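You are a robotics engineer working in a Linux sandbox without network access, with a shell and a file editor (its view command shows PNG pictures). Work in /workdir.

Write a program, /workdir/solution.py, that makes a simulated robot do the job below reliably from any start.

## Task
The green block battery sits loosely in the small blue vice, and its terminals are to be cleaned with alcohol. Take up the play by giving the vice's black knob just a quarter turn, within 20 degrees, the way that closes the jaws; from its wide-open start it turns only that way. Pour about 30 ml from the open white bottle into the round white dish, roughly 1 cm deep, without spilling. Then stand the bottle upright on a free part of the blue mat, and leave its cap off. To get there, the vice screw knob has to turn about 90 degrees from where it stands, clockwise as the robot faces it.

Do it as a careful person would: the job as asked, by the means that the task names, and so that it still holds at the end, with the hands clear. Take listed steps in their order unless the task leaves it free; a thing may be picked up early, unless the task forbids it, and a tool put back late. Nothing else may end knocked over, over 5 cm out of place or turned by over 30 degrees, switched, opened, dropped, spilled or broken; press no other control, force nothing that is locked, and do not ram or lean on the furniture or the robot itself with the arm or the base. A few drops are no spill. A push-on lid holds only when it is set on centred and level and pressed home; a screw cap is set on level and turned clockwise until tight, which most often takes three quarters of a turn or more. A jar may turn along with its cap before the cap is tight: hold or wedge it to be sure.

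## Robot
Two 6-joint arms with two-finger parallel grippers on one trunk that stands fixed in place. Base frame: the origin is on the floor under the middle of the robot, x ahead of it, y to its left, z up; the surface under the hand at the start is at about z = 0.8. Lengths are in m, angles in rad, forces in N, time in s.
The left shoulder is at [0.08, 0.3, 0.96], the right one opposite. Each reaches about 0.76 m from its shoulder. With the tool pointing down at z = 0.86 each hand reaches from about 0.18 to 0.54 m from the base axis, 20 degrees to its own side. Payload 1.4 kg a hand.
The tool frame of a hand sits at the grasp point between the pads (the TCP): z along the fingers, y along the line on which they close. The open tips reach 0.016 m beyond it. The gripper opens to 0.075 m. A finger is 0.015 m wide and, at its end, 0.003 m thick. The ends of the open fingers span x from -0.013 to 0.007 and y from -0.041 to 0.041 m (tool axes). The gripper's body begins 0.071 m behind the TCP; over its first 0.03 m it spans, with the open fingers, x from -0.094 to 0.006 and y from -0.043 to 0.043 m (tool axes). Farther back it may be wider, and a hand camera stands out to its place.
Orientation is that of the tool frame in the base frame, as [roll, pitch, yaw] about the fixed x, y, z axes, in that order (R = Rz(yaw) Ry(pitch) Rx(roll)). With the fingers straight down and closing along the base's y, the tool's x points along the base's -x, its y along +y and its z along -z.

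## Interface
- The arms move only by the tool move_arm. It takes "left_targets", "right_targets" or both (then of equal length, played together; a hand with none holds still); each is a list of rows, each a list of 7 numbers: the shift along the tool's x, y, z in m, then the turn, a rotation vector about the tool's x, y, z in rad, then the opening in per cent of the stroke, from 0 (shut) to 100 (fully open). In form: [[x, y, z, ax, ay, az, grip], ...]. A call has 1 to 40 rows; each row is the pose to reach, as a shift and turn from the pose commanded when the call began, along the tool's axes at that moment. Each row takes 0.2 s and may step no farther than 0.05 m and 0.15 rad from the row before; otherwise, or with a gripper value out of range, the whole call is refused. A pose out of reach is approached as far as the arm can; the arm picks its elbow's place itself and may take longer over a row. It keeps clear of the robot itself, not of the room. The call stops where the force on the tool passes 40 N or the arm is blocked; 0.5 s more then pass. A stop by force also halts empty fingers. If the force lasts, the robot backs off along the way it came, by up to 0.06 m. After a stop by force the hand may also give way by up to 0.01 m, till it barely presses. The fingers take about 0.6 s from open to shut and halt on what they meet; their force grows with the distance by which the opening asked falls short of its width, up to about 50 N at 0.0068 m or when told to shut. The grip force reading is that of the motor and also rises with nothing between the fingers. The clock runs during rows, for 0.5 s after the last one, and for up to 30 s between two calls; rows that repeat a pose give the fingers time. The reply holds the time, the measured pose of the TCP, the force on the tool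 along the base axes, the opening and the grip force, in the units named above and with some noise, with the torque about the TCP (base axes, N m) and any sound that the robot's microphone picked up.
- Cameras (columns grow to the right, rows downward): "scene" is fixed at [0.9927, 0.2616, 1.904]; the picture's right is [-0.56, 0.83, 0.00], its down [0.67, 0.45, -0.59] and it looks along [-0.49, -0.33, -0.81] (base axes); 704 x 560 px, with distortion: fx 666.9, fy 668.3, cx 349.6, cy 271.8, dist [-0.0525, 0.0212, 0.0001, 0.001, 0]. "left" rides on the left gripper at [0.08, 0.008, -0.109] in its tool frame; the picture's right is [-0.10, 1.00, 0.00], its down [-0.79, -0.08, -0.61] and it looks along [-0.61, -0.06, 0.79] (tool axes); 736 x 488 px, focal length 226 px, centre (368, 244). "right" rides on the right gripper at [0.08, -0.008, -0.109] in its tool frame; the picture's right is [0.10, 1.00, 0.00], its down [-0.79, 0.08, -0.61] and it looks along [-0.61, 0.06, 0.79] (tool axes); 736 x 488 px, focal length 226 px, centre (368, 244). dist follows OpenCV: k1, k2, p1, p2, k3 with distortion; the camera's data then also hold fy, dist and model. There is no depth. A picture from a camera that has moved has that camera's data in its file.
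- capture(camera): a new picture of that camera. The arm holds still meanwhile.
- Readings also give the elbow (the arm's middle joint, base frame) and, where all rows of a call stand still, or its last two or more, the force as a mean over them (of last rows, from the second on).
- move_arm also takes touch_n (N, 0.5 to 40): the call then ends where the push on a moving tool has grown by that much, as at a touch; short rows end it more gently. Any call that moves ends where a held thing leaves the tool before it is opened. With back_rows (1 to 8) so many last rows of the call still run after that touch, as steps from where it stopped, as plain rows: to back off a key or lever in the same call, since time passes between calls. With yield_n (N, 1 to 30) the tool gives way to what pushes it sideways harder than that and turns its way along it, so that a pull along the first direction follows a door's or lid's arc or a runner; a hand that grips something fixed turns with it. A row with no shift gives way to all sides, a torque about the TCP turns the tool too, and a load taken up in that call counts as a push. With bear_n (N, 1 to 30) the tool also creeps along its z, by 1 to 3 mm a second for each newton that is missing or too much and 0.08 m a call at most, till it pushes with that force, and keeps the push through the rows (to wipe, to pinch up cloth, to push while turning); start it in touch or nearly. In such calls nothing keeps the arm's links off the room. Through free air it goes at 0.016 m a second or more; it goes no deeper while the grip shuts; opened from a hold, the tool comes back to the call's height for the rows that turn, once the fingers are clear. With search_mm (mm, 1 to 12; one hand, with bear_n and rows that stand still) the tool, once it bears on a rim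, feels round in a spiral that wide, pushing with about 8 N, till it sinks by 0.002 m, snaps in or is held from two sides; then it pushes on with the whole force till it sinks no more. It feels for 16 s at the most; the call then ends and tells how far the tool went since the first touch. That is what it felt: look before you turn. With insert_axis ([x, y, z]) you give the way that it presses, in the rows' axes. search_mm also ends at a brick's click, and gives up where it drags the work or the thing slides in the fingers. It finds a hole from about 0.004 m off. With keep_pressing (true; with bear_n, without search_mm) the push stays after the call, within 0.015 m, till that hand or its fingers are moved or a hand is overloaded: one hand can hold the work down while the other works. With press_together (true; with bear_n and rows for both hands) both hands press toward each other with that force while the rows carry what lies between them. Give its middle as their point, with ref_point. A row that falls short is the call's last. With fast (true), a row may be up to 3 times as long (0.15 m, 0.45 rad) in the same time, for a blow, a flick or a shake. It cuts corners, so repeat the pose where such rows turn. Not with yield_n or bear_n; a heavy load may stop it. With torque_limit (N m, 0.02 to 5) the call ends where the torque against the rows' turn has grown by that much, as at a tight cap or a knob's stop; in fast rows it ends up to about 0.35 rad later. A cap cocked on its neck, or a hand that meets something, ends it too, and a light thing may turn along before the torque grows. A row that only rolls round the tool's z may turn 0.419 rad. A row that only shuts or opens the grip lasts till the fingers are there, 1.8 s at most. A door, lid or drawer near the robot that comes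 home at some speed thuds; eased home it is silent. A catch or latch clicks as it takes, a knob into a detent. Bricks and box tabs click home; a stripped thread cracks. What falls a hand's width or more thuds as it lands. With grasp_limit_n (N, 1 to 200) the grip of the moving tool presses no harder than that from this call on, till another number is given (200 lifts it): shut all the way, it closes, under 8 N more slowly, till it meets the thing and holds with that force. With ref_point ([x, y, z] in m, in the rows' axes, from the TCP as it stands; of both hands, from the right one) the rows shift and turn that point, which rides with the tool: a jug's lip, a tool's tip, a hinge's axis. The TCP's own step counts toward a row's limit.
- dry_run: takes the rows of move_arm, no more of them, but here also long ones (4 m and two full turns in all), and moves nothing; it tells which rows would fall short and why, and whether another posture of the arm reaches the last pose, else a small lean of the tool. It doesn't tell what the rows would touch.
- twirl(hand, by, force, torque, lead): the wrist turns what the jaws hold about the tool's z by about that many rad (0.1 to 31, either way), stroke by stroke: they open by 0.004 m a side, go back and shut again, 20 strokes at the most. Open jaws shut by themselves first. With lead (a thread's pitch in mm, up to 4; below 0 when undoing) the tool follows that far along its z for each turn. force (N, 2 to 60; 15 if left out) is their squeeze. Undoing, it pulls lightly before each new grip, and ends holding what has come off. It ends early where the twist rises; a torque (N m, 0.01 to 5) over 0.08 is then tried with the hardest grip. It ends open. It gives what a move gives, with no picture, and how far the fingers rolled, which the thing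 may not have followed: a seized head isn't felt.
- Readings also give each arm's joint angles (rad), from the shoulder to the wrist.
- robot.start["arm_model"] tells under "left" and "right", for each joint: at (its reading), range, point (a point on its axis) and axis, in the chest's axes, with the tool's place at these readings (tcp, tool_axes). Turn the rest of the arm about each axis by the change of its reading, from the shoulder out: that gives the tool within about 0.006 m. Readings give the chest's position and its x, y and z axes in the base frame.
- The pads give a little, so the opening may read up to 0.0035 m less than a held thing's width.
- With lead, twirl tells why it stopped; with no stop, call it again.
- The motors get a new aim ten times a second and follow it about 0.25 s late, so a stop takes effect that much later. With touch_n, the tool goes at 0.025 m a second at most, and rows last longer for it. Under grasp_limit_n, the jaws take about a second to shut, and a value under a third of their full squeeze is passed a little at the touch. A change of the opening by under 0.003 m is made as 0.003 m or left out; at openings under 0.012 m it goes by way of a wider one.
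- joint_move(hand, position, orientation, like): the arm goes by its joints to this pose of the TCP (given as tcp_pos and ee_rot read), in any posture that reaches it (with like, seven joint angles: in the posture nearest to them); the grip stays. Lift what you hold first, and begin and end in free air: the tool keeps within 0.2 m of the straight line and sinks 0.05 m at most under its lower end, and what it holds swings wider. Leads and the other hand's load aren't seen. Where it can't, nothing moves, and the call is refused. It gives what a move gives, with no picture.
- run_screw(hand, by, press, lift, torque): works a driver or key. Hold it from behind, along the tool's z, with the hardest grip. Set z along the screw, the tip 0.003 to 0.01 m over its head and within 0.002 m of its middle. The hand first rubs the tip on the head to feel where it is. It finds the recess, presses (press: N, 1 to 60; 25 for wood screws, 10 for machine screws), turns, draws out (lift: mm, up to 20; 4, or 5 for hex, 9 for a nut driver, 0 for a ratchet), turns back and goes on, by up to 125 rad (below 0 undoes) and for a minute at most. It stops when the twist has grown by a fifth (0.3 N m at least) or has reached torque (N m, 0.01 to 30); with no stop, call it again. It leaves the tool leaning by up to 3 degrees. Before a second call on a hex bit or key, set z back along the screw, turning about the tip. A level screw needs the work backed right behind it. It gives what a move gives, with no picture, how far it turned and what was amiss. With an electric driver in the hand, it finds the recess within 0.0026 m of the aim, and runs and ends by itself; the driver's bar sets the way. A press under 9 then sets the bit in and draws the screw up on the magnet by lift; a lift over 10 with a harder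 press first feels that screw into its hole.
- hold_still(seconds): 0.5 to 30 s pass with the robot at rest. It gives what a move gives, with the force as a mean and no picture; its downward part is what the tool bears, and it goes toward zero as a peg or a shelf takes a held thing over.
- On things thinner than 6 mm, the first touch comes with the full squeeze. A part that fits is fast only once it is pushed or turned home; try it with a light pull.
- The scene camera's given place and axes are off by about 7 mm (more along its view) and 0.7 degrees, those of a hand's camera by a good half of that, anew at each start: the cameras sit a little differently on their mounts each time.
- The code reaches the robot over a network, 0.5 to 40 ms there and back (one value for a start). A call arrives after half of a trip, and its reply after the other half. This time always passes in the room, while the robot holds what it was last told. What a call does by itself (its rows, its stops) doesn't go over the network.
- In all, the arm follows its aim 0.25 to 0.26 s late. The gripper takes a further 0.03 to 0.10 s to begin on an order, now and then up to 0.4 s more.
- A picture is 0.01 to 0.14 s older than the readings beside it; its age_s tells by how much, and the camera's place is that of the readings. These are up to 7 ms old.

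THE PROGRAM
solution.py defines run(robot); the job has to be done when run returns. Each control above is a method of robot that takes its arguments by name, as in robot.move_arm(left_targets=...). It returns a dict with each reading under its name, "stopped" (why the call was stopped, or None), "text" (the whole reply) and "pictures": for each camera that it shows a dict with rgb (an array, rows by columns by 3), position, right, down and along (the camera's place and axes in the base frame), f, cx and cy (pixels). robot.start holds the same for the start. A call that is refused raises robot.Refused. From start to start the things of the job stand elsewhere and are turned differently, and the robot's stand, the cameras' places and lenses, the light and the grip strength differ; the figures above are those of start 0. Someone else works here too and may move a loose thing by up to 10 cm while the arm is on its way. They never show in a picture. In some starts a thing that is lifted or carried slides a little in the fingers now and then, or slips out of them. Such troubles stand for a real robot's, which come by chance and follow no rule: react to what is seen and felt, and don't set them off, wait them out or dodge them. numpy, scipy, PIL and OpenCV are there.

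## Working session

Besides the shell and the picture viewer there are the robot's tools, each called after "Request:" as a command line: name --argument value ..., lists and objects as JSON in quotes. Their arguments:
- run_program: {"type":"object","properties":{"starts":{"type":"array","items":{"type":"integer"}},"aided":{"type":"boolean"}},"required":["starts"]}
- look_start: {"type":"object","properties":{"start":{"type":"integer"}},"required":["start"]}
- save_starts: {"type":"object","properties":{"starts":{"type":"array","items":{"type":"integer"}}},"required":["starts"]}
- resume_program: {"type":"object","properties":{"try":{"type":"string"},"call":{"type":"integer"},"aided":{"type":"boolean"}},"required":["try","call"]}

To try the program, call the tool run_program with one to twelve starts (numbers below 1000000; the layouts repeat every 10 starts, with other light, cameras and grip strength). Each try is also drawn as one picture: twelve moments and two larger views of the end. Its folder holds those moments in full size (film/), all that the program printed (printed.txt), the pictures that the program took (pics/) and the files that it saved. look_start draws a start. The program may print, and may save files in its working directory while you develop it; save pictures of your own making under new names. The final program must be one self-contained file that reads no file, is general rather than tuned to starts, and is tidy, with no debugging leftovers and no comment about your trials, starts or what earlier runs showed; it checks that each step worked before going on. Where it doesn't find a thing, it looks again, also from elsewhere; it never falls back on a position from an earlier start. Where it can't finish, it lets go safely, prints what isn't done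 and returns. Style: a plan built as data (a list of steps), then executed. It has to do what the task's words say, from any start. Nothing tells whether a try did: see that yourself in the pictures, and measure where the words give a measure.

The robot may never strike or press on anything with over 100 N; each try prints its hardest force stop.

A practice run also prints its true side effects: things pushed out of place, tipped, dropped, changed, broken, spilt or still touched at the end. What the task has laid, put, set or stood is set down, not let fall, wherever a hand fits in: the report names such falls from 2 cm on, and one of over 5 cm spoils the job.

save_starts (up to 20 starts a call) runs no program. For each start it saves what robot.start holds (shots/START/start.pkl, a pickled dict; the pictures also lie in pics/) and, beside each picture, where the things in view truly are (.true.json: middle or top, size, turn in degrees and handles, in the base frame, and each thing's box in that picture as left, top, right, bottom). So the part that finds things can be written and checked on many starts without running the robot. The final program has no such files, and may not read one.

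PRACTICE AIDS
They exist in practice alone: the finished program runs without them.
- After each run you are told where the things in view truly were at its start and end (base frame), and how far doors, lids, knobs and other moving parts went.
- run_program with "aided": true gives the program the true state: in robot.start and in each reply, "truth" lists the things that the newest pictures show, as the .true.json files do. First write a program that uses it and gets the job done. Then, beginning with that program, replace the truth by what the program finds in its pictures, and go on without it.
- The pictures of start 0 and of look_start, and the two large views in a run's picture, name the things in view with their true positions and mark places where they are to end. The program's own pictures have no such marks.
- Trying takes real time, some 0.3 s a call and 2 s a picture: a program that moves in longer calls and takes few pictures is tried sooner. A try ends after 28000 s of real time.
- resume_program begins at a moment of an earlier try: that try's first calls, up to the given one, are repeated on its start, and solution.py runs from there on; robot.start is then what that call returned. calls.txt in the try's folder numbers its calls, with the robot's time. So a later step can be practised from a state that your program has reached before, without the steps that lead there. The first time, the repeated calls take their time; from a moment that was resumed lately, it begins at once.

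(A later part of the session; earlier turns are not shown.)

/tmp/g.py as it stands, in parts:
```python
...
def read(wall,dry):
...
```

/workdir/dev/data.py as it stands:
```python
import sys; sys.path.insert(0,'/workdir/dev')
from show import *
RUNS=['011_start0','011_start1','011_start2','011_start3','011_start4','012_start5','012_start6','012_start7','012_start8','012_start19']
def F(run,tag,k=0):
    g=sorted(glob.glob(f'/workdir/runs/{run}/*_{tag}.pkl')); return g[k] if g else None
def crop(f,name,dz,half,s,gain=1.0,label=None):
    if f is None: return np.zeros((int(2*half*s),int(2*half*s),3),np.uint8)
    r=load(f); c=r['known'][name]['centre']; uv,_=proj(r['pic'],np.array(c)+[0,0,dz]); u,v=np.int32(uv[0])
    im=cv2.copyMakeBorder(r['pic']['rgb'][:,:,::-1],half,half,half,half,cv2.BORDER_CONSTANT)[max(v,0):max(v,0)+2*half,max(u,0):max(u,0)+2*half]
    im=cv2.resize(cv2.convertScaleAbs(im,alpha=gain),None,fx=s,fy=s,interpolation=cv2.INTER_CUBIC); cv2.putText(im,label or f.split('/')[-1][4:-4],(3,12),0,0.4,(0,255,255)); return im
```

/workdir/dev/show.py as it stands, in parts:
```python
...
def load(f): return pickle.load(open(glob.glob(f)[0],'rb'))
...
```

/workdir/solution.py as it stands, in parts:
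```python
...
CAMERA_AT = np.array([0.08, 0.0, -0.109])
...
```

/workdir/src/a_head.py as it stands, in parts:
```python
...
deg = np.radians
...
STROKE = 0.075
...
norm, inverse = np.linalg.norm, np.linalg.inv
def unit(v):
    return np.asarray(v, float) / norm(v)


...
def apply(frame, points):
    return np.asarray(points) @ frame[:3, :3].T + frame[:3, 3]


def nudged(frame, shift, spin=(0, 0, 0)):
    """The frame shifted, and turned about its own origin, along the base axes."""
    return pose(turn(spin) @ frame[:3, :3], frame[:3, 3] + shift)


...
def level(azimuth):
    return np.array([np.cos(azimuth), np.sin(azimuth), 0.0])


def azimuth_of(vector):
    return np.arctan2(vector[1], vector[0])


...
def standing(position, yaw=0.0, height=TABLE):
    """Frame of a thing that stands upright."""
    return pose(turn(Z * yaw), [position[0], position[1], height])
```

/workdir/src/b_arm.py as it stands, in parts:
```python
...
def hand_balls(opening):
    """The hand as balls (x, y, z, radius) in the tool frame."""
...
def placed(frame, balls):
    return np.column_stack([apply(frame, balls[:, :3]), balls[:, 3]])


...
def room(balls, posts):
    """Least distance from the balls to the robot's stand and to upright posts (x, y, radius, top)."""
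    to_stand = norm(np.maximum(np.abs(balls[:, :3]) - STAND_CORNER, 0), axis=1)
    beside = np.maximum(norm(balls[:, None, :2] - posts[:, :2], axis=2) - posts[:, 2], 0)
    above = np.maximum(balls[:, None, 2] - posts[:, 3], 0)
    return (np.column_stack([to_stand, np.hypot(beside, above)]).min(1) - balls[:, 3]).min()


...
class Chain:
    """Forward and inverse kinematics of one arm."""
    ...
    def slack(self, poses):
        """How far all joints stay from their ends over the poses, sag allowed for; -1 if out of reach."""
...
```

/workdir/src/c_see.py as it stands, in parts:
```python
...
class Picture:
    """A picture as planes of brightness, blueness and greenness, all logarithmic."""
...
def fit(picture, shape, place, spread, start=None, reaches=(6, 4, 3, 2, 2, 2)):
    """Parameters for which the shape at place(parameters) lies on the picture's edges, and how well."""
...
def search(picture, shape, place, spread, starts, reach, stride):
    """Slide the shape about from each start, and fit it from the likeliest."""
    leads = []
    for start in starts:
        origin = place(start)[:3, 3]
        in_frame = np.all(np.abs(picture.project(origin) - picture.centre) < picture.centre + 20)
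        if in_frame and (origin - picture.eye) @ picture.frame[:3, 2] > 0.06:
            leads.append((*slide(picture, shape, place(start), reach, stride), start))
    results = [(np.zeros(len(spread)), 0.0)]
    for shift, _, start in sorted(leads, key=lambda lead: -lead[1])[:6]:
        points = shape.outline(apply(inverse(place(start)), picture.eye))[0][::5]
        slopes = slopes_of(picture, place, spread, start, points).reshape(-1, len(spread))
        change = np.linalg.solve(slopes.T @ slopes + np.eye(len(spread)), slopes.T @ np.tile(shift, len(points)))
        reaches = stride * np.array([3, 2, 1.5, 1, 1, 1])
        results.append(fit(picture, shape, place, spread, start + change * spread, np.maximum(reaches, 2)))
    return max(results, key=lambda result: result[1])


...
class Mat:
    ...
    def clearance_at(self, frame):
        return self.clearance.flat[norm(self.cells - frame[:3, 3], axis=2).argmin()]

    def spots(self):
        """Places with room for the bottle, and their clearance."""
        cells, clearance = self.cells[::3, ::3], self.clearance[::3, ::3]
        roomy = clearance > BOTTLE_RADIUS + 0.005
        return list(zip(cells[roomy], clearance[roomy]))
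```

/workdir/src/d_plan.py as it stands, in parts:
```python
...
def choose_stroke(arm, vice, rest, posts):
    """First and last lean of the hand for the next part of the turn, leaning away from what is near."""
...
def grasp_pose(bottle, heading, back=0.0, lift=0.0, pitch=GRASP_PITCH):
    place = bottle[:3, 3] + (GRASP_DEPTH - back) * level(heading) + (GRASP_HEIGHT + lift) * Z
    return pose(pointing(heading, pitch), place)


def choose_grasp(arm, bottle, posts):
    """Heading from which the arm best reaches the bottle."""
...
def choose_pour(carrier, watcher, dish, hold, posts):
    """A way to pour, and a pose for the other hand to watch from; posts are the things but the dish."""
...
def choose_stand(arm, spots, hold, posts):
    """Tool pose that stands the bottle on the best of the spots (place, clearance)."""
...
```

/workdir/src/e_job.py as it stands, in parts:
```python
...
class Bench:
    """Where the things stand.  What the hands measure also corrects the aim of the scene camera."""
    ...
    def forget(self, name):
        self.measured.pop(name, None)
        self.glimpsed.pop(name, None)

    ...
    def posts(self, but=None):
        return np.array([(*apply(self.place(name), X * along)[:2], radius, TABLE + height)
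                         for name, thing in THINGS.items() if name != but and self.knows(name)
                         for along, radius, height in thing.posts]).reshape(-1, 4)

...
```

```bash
    def clear_hands(self):
        """Park the empty hands, backing out of anything they are round; draw the bottle aside if it is held."""
        if self.hold is not None and not self.bottle_is_gripped():
            self.hold = None
        for arm, opening in ((self.left, KNOB_OPENING), (self.right, STROKE)):
            if arm is self.right and self.hold is not None:
                self.carry(standing([0.47, -0.34], 0) @ inverse(self.hold))
                continue
            if arm.pose[2, 3] < TABLE + 0.075 or arm.opening < opening:
                arm.grip(opening)
                back = arm.goal @ pose(np.eye(3), -0.05 * Z)
                if arm.chain.slack([back]) > 0.05:
                    arm.move(back, near=0.01, step=0.012)
            arm.park()

    # ------------------------------------------------------------ the knob

    def knob_is_turned(self):
        return self.turned > KNOB_TURN - deg(6)

    def turn_knob(self):
        """Turn the knob in strokes short enough for the fingers to stay off the table."""
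        arm, bench = self.left, self.bench
        arm.opening = KNOB_OPENING
        arm.travel(knob_pose(bench.place("vice"), 0, 0.09))
        vice = bench.measure(arm, "vice").place
        while not self.knob_is_turned():
            first, last = choose_stroke(arm, vice, KNOB_TURN - self.turned, bench.posts(but="vice"))
            arm.move(knob_pose(vice, first, 0.06), near=0.01)
            arm.move(knob_pose(vice, first, 0.035))
            vice = bench.confirm(arm, "vice").place
            arm.move(knob_pose(vice, first, 0.025), near=0.003)
            arm.move(knob_pose(vice, first), step=0.01, near=0.0015)
            arm.grip(0, grasp_limit_n=20)
            self.check_knob_grip()
            before = arm.pose
            try:
                arm.ease(between(arm.goal, knob_pose(vice, last), 0.01, 0.07))
            finally:
                stroke = gap(arm.pose, before)[1] @ vice[:3, 0]
                self.turned += stroke
            self.check_knob_grip()
            arm.grip(KNOB_OPENING)
            arm.move(knob_pose(vice, last, 0.035), near=0.006)
            if stroke < (last - first) / 3:
                raise Trouble("the knob does not follow")
        print(f"The knob is turned by {np.degrees(self.turned):.0f} degrees.")
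        arm.park()

    def check_knob_grip(self):
        if abs(self.left.width - 2 * KNOB_RADIUS) > 0.005:
            raise Trouble("the knob is not between the fingers")

    # ------------------------------------------------------------ holding the bottle

    def take_bottle(self):
        """Come down behind the bottle, sighting it at each halt, grip it and lift it."""
        arm, bench = self.right, self.bench
        halts = [(0.075, 0.136, deg(52)), (0.075, 0.095, deg(38)), (0.07, 0.06), (0.067, 0.006), (0.04, 0.003)]
        arm.opening = STROKE
        heading = choose_grasp(arm, bench.place("bottle"), bench.posts(but="bottle"))
        arm.travel(grasp_pose(bench.place("bottle"), heading, *halts[0]))
        bottle = bench.measure(arm, "bottle").place
        heading = choose_grasp(arm, bottle, bench.posts(but="bottle"))
        for halt in halts:
            arm.move(grasp_pose(bottle, heading, *halt), near=0.003)
            bottle = bench.confirm(arm, "bottle").place
        arm.move(grasp_pose(bottle, heading), step=0.012)
        hold = inverse(arm.pose) @ standing(bottle[:3, 3], heading, bottle[2, 3])
        hold[1, 3] = 0
        arm.grip(0, grasp_limit_n=30)
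        self.hold_seen, quality = find_held(arm.look(), hold)
        if not self.bottle_is_gripped() or quality < 0.25:
            raise Trouble("the bottle is not between the fingers")
        self.hold, self.height_error = hold, bottle[2, 3] - TABLE
        bench.forget("bottle")
        for lift in (0.015, CARRY_HEIGHT):
            arm.move(grasp_pose(bottle, heading, 0, lift), step=0.008, near=0.005)
            self.check_hold()

    def bottle_is_gripped(self):
        return abs(self.right.width - 2 * BOTTLE_RADIUS) < 0.007

    def check_hold(self):
        """Make sure that the bottle is still held; allow for it, and tell, if it has slid in the fingers."""
        if not self.bottle_is_gripped():
            raise Trouble("the bottle has left the fingers")
        seen, quality = find_held(self.right.look(), self.hold_seen)
        change = inverse(self.hold_seen) @ seen
        mouth_shift = norm(apply(change, Z * BOTTLE_HEIGHT) - Z * BOTTLE_HEIGHT)
        has_slid = quality > 0.3 and (mouth_shift > 0.0035 or norm(turn_vector(change[:3, :3])) > deg(2.2))
        if has_slid:
            self.hold, self.hold_seen = self.hold @ change, seen
            print(f"The bottle has slid in the fingers by {1000 * mouth_shift:.0f} mm at its mouth.")
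        return has_slid

    def carry(self, tool):
        """Take the upright bottle to above that tool pose, no higher than the things on the way demand."""
        arm, hold = self.right, self.hold
        posts = np.vstack([self.bench.posts(), self.bench.mat().posts])
        for lift in np.arange(CARRY_HEIGHT, 0.12, 0.01):
            ends = [nudged(end, Z * (TABLE + lift - (end @ hold)[2, 3])) for end in (arm.goal, tool)]
            path = ends[:1] + between(*ends, 0.015, 0.08)
            if min(room(loaded_balls(step, hold), posts) for step in path) > 0.008:
                break
        for first in range(0, len(path), 7):
            arm.follow([nudged(step, Z * self.height_error) for step in path[first:first + 7]], 0.015, rows=4)
            self.check_hold()

    def set_down(self, tool):
        """Lower the bottle until the arm stops following, let go and back away."""
        arm = self.right
        tool = nudged(tool, Z * self.height_error)
        arm.move(nudged(tool, Z * 0.025), step=0.01, near=0.003)
        for height in np.arange(0.021, -0.04, -0.0035):
            before = arm.pose[2, 3]
            arm.ease([nudged(tool, Z * height)])
            push = arm.pose[2, 3] - arm.goal[2, 3]
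            if push > 0.0095 and before - arm.pose[2, 3] < 0.001:
                break
        if abs(arm.pose[2, 3] - tool[2, 3]) > 0.019:
            raise Trouble("the bottle does not come to rest where it should")
        arm.ease([nudged(arm.goal, Z * (push - 0.005))])
        self.bench.measured["bottle"], self.hold = tool @ self.hold, None
        arm.grip(STROKE)
        arm.move(nudged(tool, 0.03 * Z - 0.07 * level(azimuth_of(tool[:3, 2]))), near=0.01, step=0.012)
        arm.park()

    # ------------------------------------------------------------ pouring

    def dish_is_filled(self):
        return self.poured > POUR_ML - 4

    def pour(self):
        """Tip the bottle over the dish while the left hand's camera watches the level."""
        bench = self.bench
        posts = np.vstack([bench.posts(but="dish"), bench.mat().posts])
        way, view = choose_pour(self.right, self.left, bench.place("dish"), self.hold, posts)
        self.carry(way.tool(0, self.hold))
        self.right.move(nudged(way.tool(0, self.hold), Z * self.height_error), near=0.004)
        dish = bench.confirm(self.right, "dish", within=0.03).place
        way.centre = dish[:3, 3].copy()
        self.left.opening = 0
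        self.left.travel(view)
        apparent = bench.confirm(self.left, "dish", within=0.03).apparent
        try:
            self.aim(way, apparent)
            tilt = DRY_TILT
            for _ in range(4):
                tilt = self.trickle(way, apparent, tilt) - deg(4)
                self.poured = np.median([self.settled_volume(apparent) for _ in range(3)])
                if self.dish_is_filled():
                    break
        finally:
            if self.bottle_is_gripped():
                self.tip(way, 0)
        if not self.dish_is_filled():
            raise Trouble(f"only {self.poured:.0f} ml have come out")
        print(f"The dish holds about {self.poured:.0f} ml.")
        self.left.park()

    def tip(self, way, tilt):
        """Go along the way of pouring from the present tilt to that one."""
        now = np.arccos(np.clip((self.right.goal @ self.hold)[2, 2], -1, 1))
        tilts = np.linspace(now, tilt, int(abs(tilt - now) / deg(5.5)) + 2)[1:]
        self.right.follow([way.tool(step, self.hold) for step in tilts], swing=0.12, rows=4)

    def aim(self, way, apparent):
        """Tip the bottle half way, and shift the way by what the watching camera sees the mouth to be off."""
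        to_picture = apparent @ inverse(pose(np.eye(3), way.centre))
        for tilt in (AIM_TILT / 2, AIM_TILT):
            read_dish(self.left.look(), apparent)
            self.tip(way, tilt)
            self.check_hold()
        self.right.settle()
        error, quality = find_mouth(self.left.look(), to_picture @ self.right.pose @ self.hold)
        if quality > 0.3 and norm(error) < 0.03:
            way.centre -= error

    def trickle(self, way, apparent, tilt):
        """Tip on from that tilt in small steps, and back as the dish fills; returns the last tilt."""
        arm = self.right
        self.tip(way, tilt)
        volumes, least_tint, wet_since = [], np.inf, None
        for _ in range(90):
            volume, tint = read_dish(self.left.look(), apparent)
            volumes.append(volume)
            least_tint = min(least_tint, tint)
            if wet_since is None and (volume > 0 or tint > least_tint + 0.017):
                wet_since = tilt
            readable = [value for value in volumes[-3:] if value > 0]
            gain = np.clip(np.diff(readable).mean(), 0, 8) if len(readable) > 1 else 3.0
            if volume + gain > POUR_ML or tilt > min(LAST_TILT, (wet_since or tilt) + deg(8)) or self.check_hold():
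                break
            if wet_since is None:
                tilt += np.interp(tilt, deg([62, 76]), deg([1.8, 0.8]))
            elif volume + 3 * gain < POUR_ML + 2:
                tilt += deg(0.5)
            arm.correct(0.5)
            arm.ease([way.tool(tilt, self.hold)])
        self.tip(way, min(DRY_TILT, tilt - deg(12)))
        return tilt

    def settled_volume(self, apparent):
        self.right.ease([self.right.goal])
        return read_dish(self.left.look(), apparent)[0]

    # ------------------------------------------------------------ putting the bottle away

    def stand_bottle(self):
        """Stand the bottle on bare mat, and see from the scene camera that it is there."""
        mat = self.bench.mat()
        self.put_on(mat.spots(), np.vstack([self.bench.posts(), mat.posts]))
        self.bench.forget("bottle")
        self.survey()
        if mat.clearance_at(self.bench.place("bottle")) < BOTTLE_RADIUS - 0.005:
            raise Trouble("the bottle is not wholly on bare mat")
        self.stood = True
        print("The bottle stands on the mat.")

    def put_on(self, spots, posts):
        hold = self.hold
        tool = choose_stand(self.right, spots, hold, posts)
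        self.carry(tool)
        if self.hold is not hold:
            near = [spot for spot in spots if norm(spot[0] - (tool @ hold)[:3, 3]) < 0.03]
            tool = choose_stand(self.right, near, self.hold, posts)
            self.carry(tool)
        self.set_down(tool)

    def let_go(self):
        """Leave things safe: a bottle still in hand goes on the mat, or else on the table where it is."""
        self.clear_hands()
        if self.hold is not None:
            below = standing((self.right.goal @ self.hold)[:3, 3])[:3, 3]
            self.put_on(self.bench.mat().spots() + [(below, BOTTLE_RADIUS + 0.001)], self.bench.posts())


# ---------------------------------------------------------------- the plan

Step = namedtuple("Step", "name action is_done tries")

PLAN = [
    Step("find the things", Job.survey, lambda job: job.surveyed or job.stood, 12),
    Step("turn the knob", Job.turn_knob, Job.knob_is_turned, 4),
    Step("take the bottle", Job.take_bottle, lambda job: job.hold is not None or job.stood, 6),
    Step("pour into the dish", Job.pour, Job.dish_is_filled, 4),
    Step("stand the bottle on the mat", Job.stand_bottle, lambda job: job.stood, 3),
]


def attempt(robot, name, action, job):
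    try:
        action(job)
    except (Trouble, robot.Refused) as trouble:
        print(f"Could not {name}: {trouble}.")
        job.surveyed = False


def run(robot):
    """Carry out the first step that isn't done, until all are; after a mishap the bench is surveyed anew."""
    job, tries = Job(robot), Counter()
    while to_do := [step for step in PLAN if not step.is_done(job)]:
        step = to_do[0]
        tries[step] += 1
        if tries[step] > step.tries:
            attempt(robot, "let go safely", Job.let_go, job)
            print("Not done: " + "; ".join(step.name for step in to_do) + ".")
            return
        attempt(robot, step.name, step.action, job)
    print("The job is done.")
E
sed -i 's/^import itertools$/import copy\nimport itertools/' src/a_head.py
python - <<'E'
s=open('/workdir/src/e_job.py').read()
s=s.replace('''            if arm is self.right and self.hold is not None:
                break
            (self.left if arm is self.right else arm).park() if arm is self.right else None
''','''            if arm is self.right:
                self.left.park()
                if self.hold is not None:
                    break
''')
open('/workdir/src/e_job.py','w').write(s)
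s=open('/workdir/dev/lib.py').read()
s=s.replace("'d_plan')","'d_plan','e_job')").replace("st[side+'_grip_width'])[0]","st[side+'_grip_width'])")
s+='''
def hand_picture(data,tool,opening,mount):
    picture=Picture(data,tool); picture.frame[:3,3]+=tool[:3,:3]@mount
    for body in hand_bodies(opening): picture.blank(apply(tool,body))
    return picture
'''
open('/workdir/dev/lib.py','w').write(s)
E
cat > dev/t_false.py <<'E'
import sys; sys.path.insert(0,'/workdir/dev')
from lib import *
N={'vice':'vice screw knob','bottle':'alcohol bottle','dish':'solvent dish','cap':'lid'}
def erase(data,picture,shape,frame):
    mask=np.zeros(data['rgb'].shape[:2],np.uint8); cv2.fillConvexPoly(mask,cv2.convexHull(np.int32(picture.project(apply(frame,np.vstack(shape.corners))))),1)
    mask=cv2.dilate(mask,np.ones((9,9))); return {**data,'rgb':cv2.inpaint(np.ascontiguousarray(data['rgb']),mask,3,cv2.INPAINT_TELEA)}
rng=np.random.default_rng(1)
for run in RUNS[int(sys.argv[2])::2]:
    line=run[4:]
    if sys.argv[1]=='scene':
        for tag in ('park_scene','end_scene'):
          r=load(F(run,tag)); p=Picture(r['pic']); line+='\n  '
          for name,t in THINGS.items():
            f,q=find_in_scene(p,t.shape); e=(f[:2,3]-r['known'][N[name]]['centre'][:2])*1000
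            p2=Picture(erase(r['pic'],p,t.shape,f)); p2.planes[np.isnan(p.planes)]=np.nan; q2=find_in_scene(p2,t.shape)[1]
            p.blank(apply(f,np.vstack(t.shape.corners))); line+=f' | {name} {e.round()} {q:.2f} ({q2:.2f})'
    else:
        for name,tag in (('vice','vice90_left'),('vice','vice35_left'),('bottle','bottlefar_right'),('bottle','bottlenear_right'),('bottle','around_right'),('dish','wait_right'),('dish','empty_left')):
            r,p=hp(run,tag); c=np.array(r['known'][N[name]]['centre']); sh=THINGS[name].shape; g=standing(c+0.1*level(rng.uniform(0,6.28))); t0=time.time()
            s=find_from_hand(p,sh,g,0.15); dt=time.time()-t0; s0=find_from_hand(p,sh,standing(c),0.025); side=tag.split('_')[1]
            p2=hand_picture(erase(r['pic'],p,sh,s0.apparent),r[side],r[side[0]+'w'],mount(run,side)); q2=find_from_hand(p2,sh,g,0.15).quality
            line+=f'\n   {tag:17} near {((s0.place[:3,3]-[*c[:2],.8])*1000).round()} {s0.quality:.2f} wide {((s.place[:3,3]-s0.place[:3,3])*1000).round()} {s.quality:.2f} false {q2:.2f} {dt:.1f}s'
    print(line,flush=True)
E
export OMP_NUM_THREADS=1 OPENBLAS_NUM_THREADS=1; (python dev/t_false.py hand 0 > /tmp/h0 2>&1 & python dev/t_false.py hand 1 > /tmp/h1 2>&1; wait); cat /tmp/h0 /tmp/h1
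```

```text
start0
   vice90_left       near [ 5. -1. -1.] 0.74 wide [-0. -0. -0.] 0.74 false 0.12 1.8s
   vice35_left       near [ 6. -1. -1.] 0.68 wide [ 0.  0. -0.] 0.68 false 0.40 4.4s
   bottlefar_right   near [-1.  2.  4.] 0.74 wide [ 0.  0. -0.] 0.74 false 0.34 1.4s
   bottlenear_right  near [-7.  0.  9.] 0.72 wide [ 0. -0.  0.] 0.72 false 0.36 1.3s
   around_right      near [-8. -0.  8.] 0.67 wide [-5. -7. -5.] 0.48 false 0.30 1.1s
   wait_right        near [-4. -8.  9.] 0.55 wide [-0. -0.  0.] 0.55 false 0.46 1.0s
   empty_left        near [6. 0. 4.] 0.89 wide [ 0. -0. -0.] 0.89 false 0.49 1.6s
start2
   vice90_left       near [ 5. -2. -0.] 0.67 wide [-0. -0. -0.] 0.67 false 0.09 1.9s
   vice35_left       near [ 4. -1. -1.] 0.58 wide [-0. -0. -0.] 0.58 false 0.14 2.1s
   bottlefar_right   near [1. 2. 4.] 0.71 wide [ 0. -0.  0.] 0.71 false 0.33 1.5s
   bottlenear_right  near [-3. -1.  7.] 0.70 wide [ 0. -0. -0.] 0.70 false 0.32 0.9s
   around_right      near [-3.  1.  9.] 0.60 wide [0. 0. 0.] 0.61 false 0.26 0.6s
   wait_right        near [-4.  4.  8.] 0.62 wide [-0.  0. -0.] 0.62 false 0.23 1.3s
   empty_left        near [2. 0. 3.] 0.83 wide [ 0. -0. -0.] 0.83 false 0.25 1.1s
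start4
   vice90_left       near [ 5. -1. -3.] 0.73 wide [-0. -0.  0.] 0.73 false 0.16 2.3s
   vice35_left       near [ 3.  0. -4.] 0.65 wide [-0. -0.  0.] 0.65 false 0.16 1.9s
   bottlefar_right   near [-1.  8.  2.] 0.69 wide [ 0.  0. -0.] 0.69 false 0.34 1.5s
   bottlenear_right  near [2. 6. 5.] 0.72 wide [-0.  0. -0.] 0.72 false 0.28 0.9s
   around_right      near [1. 6. 6.] 0.68 wide [ 0. -0. -0.] 0.68 false 0.28 1.3s
   wait_right        near [-0.  2.  4.] 0.69 wide [ 0.  0. -0.] 0.69 false 0.31 1.2s
   empty_left        near [ 1.  7. -2.] 0.83 wide [ 0. -0.  0.] 0.83 false 0.38 1.1s
start6
   vice90_left       near [ 6. -1. -0.] 0.66 wide [-0. -0. -0.] 0.66 false 0.12 2.7s
   vice35_left       near [ 4. -0. -1.] 0.55 wide [0. 0. 0.] 0.55 false 0.13 2.0s
   bottlefar_right   near [ 2. -4. -7.] 0.70 wide [ 0. -0. -0.] 0.70 false 0.32 1.4s
   bottlenear_right  near [ 8.  1. -9.] 0.69 wide [ 0. -0. -0.] 0.69 false 0.40 1.2s
   around_right      near [  6.   3. -10.] 0.69 wide [-0. -0.  0.] 0.69 false 0.46 0.5s
   wait_right        near [ 7. -2. -6.] 0.69 wide [-0. -0. -0.] 0.69 false 0.37 0.6s
   empty_left        near [-1.  2.  2.] 0.78 wide [-0.  0. -0.] 0.78 false 0.25 0.7s
start8
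   vice90_left       near [ 5. -1. -2.] 0.70 wide [-0.  0.  0.] 0.70 false 0.16 3.6s
   vice35_left       near [ 2.  0. -3.] 0.60 wide [ 0. -0. -0.] 0.60 false 0.36 4.6s
   bottlefar_right   near [ 2. -3. -6.] 0.71 wide [-0. -0.  0.] 0.71 false 0.17 1.0s
   bottlenear_right  near [ 5.  3. -8.] 0.69 wide [ 0. -0. -0.] 0.69 false 0.33 1.3s
   around_right      near [ 4.  3. -8.] 0.69 wide [0. 0. 0.] 0.69 false 0.27 0.6s
   wait_right        near [ 6. -2. -5.] 0.78 wide [-0. -0.  0.] 0.78 false 0.36 0.7s
   empty_left        near [0. 3. 0.] 0.83 wide [-0.  0.  0.] 0.83 false 0.25 0.8s
start1
   vice90_left       near [ 3.  0. -2.] 0.72 wide [0. 0. 0.] 0.72 false 0.09 1.7s
   vice35_left       near [2. 1. 2.] 0.65 wide [-0.  0.  0.] 0.65 false 0.37 4.4s
   bottlefar_right   near [ 4.  1. -3.] 0.59 wide [ 0.  0. -0.] 0.59 false 0.23 1.5s
   bottlenear_right  near [1. 0. 1.] 0.59 wide [ 0. -0. -0.] 0.59 false 0.26 1.4s
   around_right      near [1. 1. 1.] 0.61 wide [-0. -0.  0.] 0.61 false 0.19 1.0s
   wait_right        near [ 1. -2.  1.] 0.53 wide [-0.  0. -0.] 0.53 false 0.25 1.2s
   empty_left        near [-2.  3.  2.] 0.87 wide [ 0. -0. -0.] 0.88 false 0.32 1.1s
start3
   vice90_left       near [ 6.  1. -5.] 0.71 wide [-0. -0. -0.] 0.71 false 0.14 1.9s
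   vice35_left       near [  5.  -0. -10.] 0.64 wide [-0. -0. -0.] 0.64 false 0.18 2.2s
   bottlefar_right   near [-9. 11.  8.] 0.74 wide [ 0.  0. -0.] 0.74 false 0.32 1.5s
   bottlenear_right  near [-7.  9. 12.] 0.73 wide [ 0.  0. -0.] 0.73 false 0.22 0.8s
   around_right      near [-4. 11. 14.] 0.46 wide [-2. -3. -2.] 0.58 false 0.18 0.6s
   wait_right        near [-7. -2. 11.] 0.74 wide [  4. -21.   3.] 0.56 false 0.42 1.3s
   empty_left        near [ 3. -4. -7.] 0.85 wide [ 0. -0.  0.] 0.84 false 0.46 1.6s
start5
   vice90_left       near [ 5.  0. -4.] 0.75 wide [0. 0. 0.] 0.75 false 0.22 2.6s
   vice35_left       near [ 4.  0. -4.] 0.64 wide [ 0.  0. -0.] 0.64 false 0.16 2.3s
   bottlefar_right   near [ 3. -1. -3.] 0.67 wide [ 0.  0. -0.] 0.67 false 0.33 1.5s
   bottlenear_right  near [ 3.  0. -3.] 0.71 wide [-0.  0. -0.] 0.71 false 0.22 1.0s
   around_right      near [ 3.  1. -3.] 0.68 wide [-0.  0.  0.] 0.68 false 0.40 1.2s
   wait_right        near [-1. -1.  2.] 0.67 wide [ 0. -0.  0.] 0.67 false 0.34 1.1s
   empty_left        near [ 2.  3. -1.] 0.86 wide [ 0. -0. -0.] 0.86 false 0.41 1.1s
start7
   vice90_left       near [ 6.  1. -6.] 0.75 wide [-0. -0.  0.] 0.75 false 0.18 2.7s
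   vice35_left       near [ 3.  1. -7.] 0.66 wide [-0. -0.  0.] 0.66 false 0.15 2.4s
   bottlefar_right   near [-1. -2. -4.] 0.72 wide [-0. -0.  0.] 0.72 false 0.35 1.4s
   bottlenear_right  near [ 0.  5. -4.] 0.71 wide [0. 0. 0.] 0.71 false 0.29 1.4s
   around_right      near [ 4.  1. -4.] 0.68 wide [-0. -0.  0.] 0.68 false 0.24 0.6s
   wait_right        near [ -3. -10.  -0.] 0.73 wide [ 0.  0. -0.] 0.73 false 0.38 0.7s
   empty_left        near [ 1. 11. -1.] 0.85 wide [-0. -0. -0.] 0.85 false 0.12 0.6s
start19
   vice90_left       near [ 4. -1. -1.] 0.73 wide [ 0. -0.  0.] 0.73 false 0.20 3.6s
   vice35_left       near [ 3. -0. -1.] 0.63 wide [ 0.  0. -0.] 0.63 false 0.39 4.5s
   bottlefar_right   near [1. 2. 2.] 0.69 wide [-0. -0. -0.] 0.69 false 0.13 1.0s
   bottlenear_right  near [-3.  1.  5.] 0.66 wide [ 0. -0. -0.] 0.66 false 0.35 1.4s
   around_right      near [-3.  3.  7.] 0.70 wide [ 0. -0.  0.] 0.70 false 0.23 0.6s
   wait_right        near [-4.  1.  6.] 0.59 wide [-0. -0. -0.] 0.59 false 0.26 0.7s
   empty_left        near [-2.  3.  2.] 0.87 wide [ 0.  0. -0.] 0.87 false 0.18 0.7s
```

```bash
cd /workdir; python - <<'E'
def sub(path,old,new):
    s=open(path).read(); assert s.count(old)==1,(path,old,s.count(old)); open(path,'w').write(s.replace(old,new))
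sub('src/c_see.py','''    return max(results, key=lambda result: result[1])
''','''    best = max(results, key=lambda result: result[1])
    return max(best, fit(picture, shape, place, spread, best[0]), key=lambda result: result[1]) if leads else best
''')
E
export OMP_NUM_THREADS=1 OPENBLAS_NUM_THREADS=1; time (python dev/t_false.py scene 0 > /tmp/h0 2>&1 & python dev/t_false.py scene 1 > /tmp/h1 2>&1; wait); cat /tmp/h0 /tmp/h1
```

```text
start0
   | vice [-8.  0.] 0.50 (0.27) | bottle [-8.  3.] 0.58 (0.28) | dish [-9.  2.] 0.69 (0.43) | cap [-10.   1.] 0.74 (0.44)
   | vice [-9.  0.] 0.48 (0.27) | bottle [-9.  1.] 0.50 (0.28) | dish [-9.  2.] 0.70 (0.43) | cap [-10.   2.] 0.76 (0.45)
start2
   | vice [-1. 10.] 0.47 (0.27) | bottle [1. 8.] 0.35 (0.25) | dish [-1.  9.] 0.67 (0.36) | cap [2. 9.] 0.73 (0.47)
   | vice [-2. 10.] 0.44 (0.27) | bottle [-1.  9.] 0.36 (0.25) | dish [-1.  9.] 0.71 (0.37) | cap [2. 9.] 0.73 (0.49)
start4
   | vice [-3. 33.] 0.52 (0.23) | bottle [-3. 20.] 0.58 (0.31) | dish [-7. 26.] 0.51 (0.37) | cap [-5. 20.] 0.67 (0.44)
   | vice [-3. 33.] 0.50 (0.24) | bottle [-1. 22.] 0.54 (0.31) | dish [-6. 26.] 0.52 (0.37) | cap [-5. 20.] 0.66 (0.48)
start6
   | vice [ 13. -10.] 0.50 (0.23) | bottle [12. -8.] 0.57 (0.30) | dish [ 13. -11.] 0.62 (0.43) | cap [ 9. -6.] 0.71 (0.52)
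   | vice [14. -9.] 0.48 (0.20) | bottle [10. -8.] 0.54 (0.30) | dish [ 13. -11.] 0.63 (0.43) | cap [ 9. -6.] 0.71 (0.50)
start8
   | vice [ 8. 10.] 0.57 (0.32) | bottle [6. 5.] 0.63 (0.26) | dish [6. 6.] 0.61 (0.42) | cap [6. 6.] 0.71 (0.46)
   | vice [ 8. 10.] 0.56 (0.31) | bottle [7. 8.] 0.58 (0.28) | dish [6. 6.] 0.59 (0.41) | cap [6. 6.] 0.71 (0.47)
start1
   | vice [-0. 11.] 0.52 (0.24) | bottle [-2.  8.] 0.54 (0.24) | dish [-3.  9.] 0.61 (0.42) | cap [-1.  8.] 0.74 (0.51)
   | vice [ 0. 11.] 0.50 (0.21) | bottle [-0. 10.] 0.54 (0.25) | dish [-3.  9.] 0.64 (0.42) | cap [-1.  8.] 0.74 (0.69)
start3
   | vice [7. 7.] 0.58 (0.22) | bottle [6. 4.] 0.60 (0.32) | dish [6. 5.] 0.73 (0.43) | cap [260. 221.] 0.48 (0.47)
   | vice [6. 7.] 0.59 (0.21) | bottle [9. 6.] 0.56 (0.31) | dish [6. 5.] 0.74 (0.44) | cap [ 66. 221.] 0.63 (0.50)
start5
   | vice [-10.  14.] 0.53 (0.30) | bottle [-5.  4.] 0.58 (0.30) | dish [-7.  8.] 0.56 (0.43) | cap [-4.  9.] 0.70 (0.46)
   | vice [-9. 14.] 0.51 (0.30) | bottle [-8. 16.] 0.52 (0.30) | dish [-7.  7.] 0.56 (0.43) | cap [-4.  8.] 0.66 (0.45)
start7
   | vice [13. 50.] 0.60 (0.23) | bottle [ 9. 34.] 0.59 (0.24) | dish [11. 40.] 0.55 (0.43) | cap [14. 34.] 0.81 (0.45)
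   | vice [13. 50.] 0.59 (0.24) | bottle [14. 42.] 0.56 (0.21) | dish [11. 39.] 0.57 (0.43) | cap [14. 34.] 0.81 (0.41)
start19
   | vice [-15.  15.] 0.52 (0.26) | bottle [-15.  12.] 0.57 (0.27) | dish [-15.  14.] 0.55 (0.38) | cap [-15.  13.] 0.72 (0.40)
   | vice [-15.  16.] 0.51 (0.26) | bottle [-12.  12.] 0.54 (0.29) | dish [-15.  14.] 0.57 (0.38) | cap [-14.  12.] 0.76 (0.40)
real	3m16.190s
user	6m14.826s
sys	0m0.727s
```

```bash
cd /workdir; cat > dev/t_reach.py <<'E'
import sys; sys.path.insert(0,'/workdir/dev')
from lib import *
import types
USUAL=inverse(grasp_pose(standing([0,0],height=0),0))
rng=np.random.default_rng(int(sys.argv[1]))
for run in RUNS[int(sys.argv[1])::2]:
    st=pickle.load(open(f'runs/{run}/start.pickle','rb')); L,R=(types.SimpleNamespace(chain=Chain(st,s),side=s) for s in('left','right'))
    r=load(F(run,'park_scene')); K=r['known']; b=Bench(None); b.scene=Picture(r['pic'])
    base={n:standing(K[k]['centre']) for n,k in {'vice':'vice screw knob','bottle':'alcohol bottle','dish':'solvent dish','cap':'lid'}.items()}
    b.measured=dict(base); d=pickle.load(open('/tmp/matcache.pkl','rb'))[run]
    b.aim_errors={k:np.cross(unit(v[0]-b.scene.eye),unit([*v[2][:2],.8]-b.scene.eye)) for k,v in d.items() if k!='dishL' and v[2] is not None}
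    t0=time.time(); mat=b.mat(); t1=time.time(); b.forget('bottle')
    T=choose_stand(R,mat.spots(),USUAL,np.vstack([b.posts(),mat.posts])); P=T@USUAL; M=np.array(K['blue bench mat']['centre'])+[-.18,.32,0]
    print(run,'stand from corner',(P[:2,3]-M[:2]).round(3),'clear',round(mat.clearance_at(P),3),'head',round(np.degrees(azimuth_of(T[:3,2]))),'lean',round(np.degrees(np.arccos(min(P[2,2],1)))),'slack',round(R.chain.slack([T]),2),'room',round(room(placed(T,hand_balls(STROKE)),b.posts()),3),len(mat.posts),f'{t1-t0:.1f} {time.time()-t1:.1f}s')
    for name in ('vice','bottle','dish'):
        line=f'   {name:7}'
        for a in [None]+list(range(0,360,45)):
            b.measured=dict(base); f=base[name] if a is None else nudged(base[name],0.1*level(deg(a))); b.measured[name]=f
            others=b.posts(but=name); mine=np.array([p for p in b.posts() if not any((p==o).all() for o in others)])
            if min(norm(m[:2]-o[:2])-m[2]-o[2] for m in mine for o in others)<0.01 or f[0,3]<0.32: line+='     -  '; continue
            t0=time.time()
            try:
                if name=='vice': s=choose_stroke(L,f,deg(90),others); res='%+3.0f%+3.0f'%tuple(np.degrees(s))
                if name=='bottle': h=choose_grasp(R,f,others); res='%4.0f%s'%(np.degrees(h),'  ' if R.chain.slack([grasp_pose(f,h,0.075,0.136,deg(52))])>0 else ' !')
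                if name=='dish': b.forget('bottle'); w,v=choose_pour(R,L,f,USUAL,np.vstack([b.posts(but='dish'),mat.posts])); res='%3.0f/%.2f'%(np.degrees(azimuth_of(w.toward)),norm(apply(v,CAMERA_AT)-f[:3,3]))
            except Trouble as e: res='FAIL'+str(f[:2,3].round(2))
            line+=' '+res+' '
        print(line,f'{time.time()-t0:.1f}s',flush=True)
E
export OMP_NUM_THREADS=1 OPENBLAS_NUM_THREADS=1; time (python dev/t_reach.py 0 > /tmp/r0 2>&1 & python dev/t_reach.py 1 > /tmp/r1 2>&1; wait); cat /tmp/r0 /tmp/r1
```

```text
011_start0 stand from corner [ 0.05  -0.068] clear 0.055 head -9 lean 0 slack 0.96 room 0.033 394 0.0 0.1s
   vice    -22+22  -22+22  -22+22  -22+22  -22+22  FAIL[0.34 0.15]  -22+22  -22+22  -22+22  0.0s
   bottle    54        -       -     63      80        -     65      48     -18    0.1s
   dish    109/0.28  FAIL[ 0.63 -0.14]  123/0.28  119/0.23  110/0.23      -       -       -   FAIL[ 0.6  -0.21]  1.2s
011_start2 stand from corner [ 0.058 -0.065] clear 0.057 head 25 lean 0 slack 1.13 room 0.088 483 0.0 0.0s
   vice    -22+22  -22+22  -22+22  -22+22  -22+22  FAIL[0.34 0.2 ]      -       -   -22+22  0.0s
   bottle    51        -     22      54      71      71      61      40     -16    0.1s
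   dish    118/0.23  111/0.23      -       -   FAIL[0.33 0.15]      -    99/0.23  109/0.23  117/0.23  1.9s
011_start4 stand from corner [ 0.053 -0.078] clear 0.05 head 26 lean 0 slack 0.69 room 0.074 493 0.0 1.0s
   vice    -22+22  -22+22  -22+22  -22+22  -22+22  -22+22  -22+22  -30 +0  -22+22  0.0s
   bottle    27      23 !    30 !    35 !    37      32      23        -     18    0.1s
   dish    124/0.23  118/0.23  114/0.23  131/0.23  125/0.23  103/0.23  124/0.23  125/0.23  114/0.23  1.7s
012_start6 stand from corner [ 0.065 -0.065] clear 0.057 head 25 lean 0 slack 1.11 room 0.087 415 0.0 0.0s
   vice    -22+22  -22+22  -22+22  -22+22  -22+22  FAIL[0.34 0.2 ]      -       -   -30 +0  0.0s
   bottle    52      26      24        -     70      86      68      54      20    0.1s
   dish    134/0.23  118/0.23      -       -   115/0.23  103/0.23   94/0.23      -   114/0.23  1.7s
012_start8 stand from corner [ 0.065 -0.063] clear 0.057 head 29 lean 0 slack 1.01 room 0.08 395 0.0 0.0s
   vice    -22+22  -22+22  -22+22  -22+22  -22+22  FAIL[0.34 0.25]  -22+22  -30 +0  -22+22  0.0s
   bottle    64      23      32      61        -       -       -     54      41    0.1s
   dish    134/0.23  117/0.23  124/0.23  131/0.23  115/0.23  103/0.23   94/0.23   95/0.23  113/0.23  1.8s
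011_start1 stand from corner [ 0.065 -0.063] clear 0.059 head 29 lean 0 slack 1.01 room 0.08 498 0.0 0.0s
   vice    -22+22  -22+22  -22+22  -22+22  -22+22  FAIL[0.34 0.25]      -   -30 +0  -22+22  0.0s
   bottle    34      28      36      33      61      77      65      52      22    0.1s
   dish    122/0.23  114/0.23      -   138/0.23      -       -       -    94/0.23  121/0.23  1.8s
011_start3 stand from corner [ 0.055 -0.063] clear 0.06 head 31 lean 0 slack 1.2 room 0.076 504 0.0 0.0s
   vice    -22+22  -22+22  -22+22  -22+22      -       -       -       -       -   0.0s
   bottle    52      35        -     50      80        -     82      62      30    0.1s
   dish    116/0.23  120/0.23      -       -       -   124/0.23      -   119/0.23  107/0.23  1.4s
012_start5 stand from corner [ 0.065 -0.058] clear 0.056 head 25 lean 0 slack 1.1 room 0.093 493 0.0 0.0s
   vice    -22+22  -22+22  -22+22  -22+22  -22+22  FAIL[0.34 0.2 ]      -       -   -30 +0  0.0s
   bottle    19      16      24      30      57      60      48     -13        -   0.1s
   dish    124/0.23  117/0.23      -       -   114/0.23  112/0.23   93/0.23  115/0.23  124/0.23  1.7s
012_start7 stand from corner [ 0.053 -0.078] clear 0.048 head 26 lean 0 slack 0.69 room 0.057 476 0.0 1.5s
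   vice    -22+22  -22+22  -22+22  -22+22  -22+22  -22+22  -22+22  -22+22  -22+22  0.0s
   bottle    45        -       -     48      78        -     74      59      28    0.1s
   dish    107/0.23  122/0.23  118/0.23  124/0.23  127/0.23      -       -   118/0.23  107/0.28  1.4s
012_start19 stand from corner [ 0.058 -0.065] clear 0.057 head 25 lean 0 slack 1.13 room 0.088 409 0.0 0.0s
   vice    -22+22  -22+22  -22+22  -22+22  -22+22  FAIL[0.34 0.2 ]      -       -   -30 +0  0.0s
   bottle    63       3      43      67        -       -       -     56      40    0.1s
   dish    122/0.23  116/0.23      -       -   112/0.23  110/0.23  111/0.23  113/0.23  121/0.23  1.6s
real	1m5.632s
user	2m1.563s
sys	0m0.140s
```

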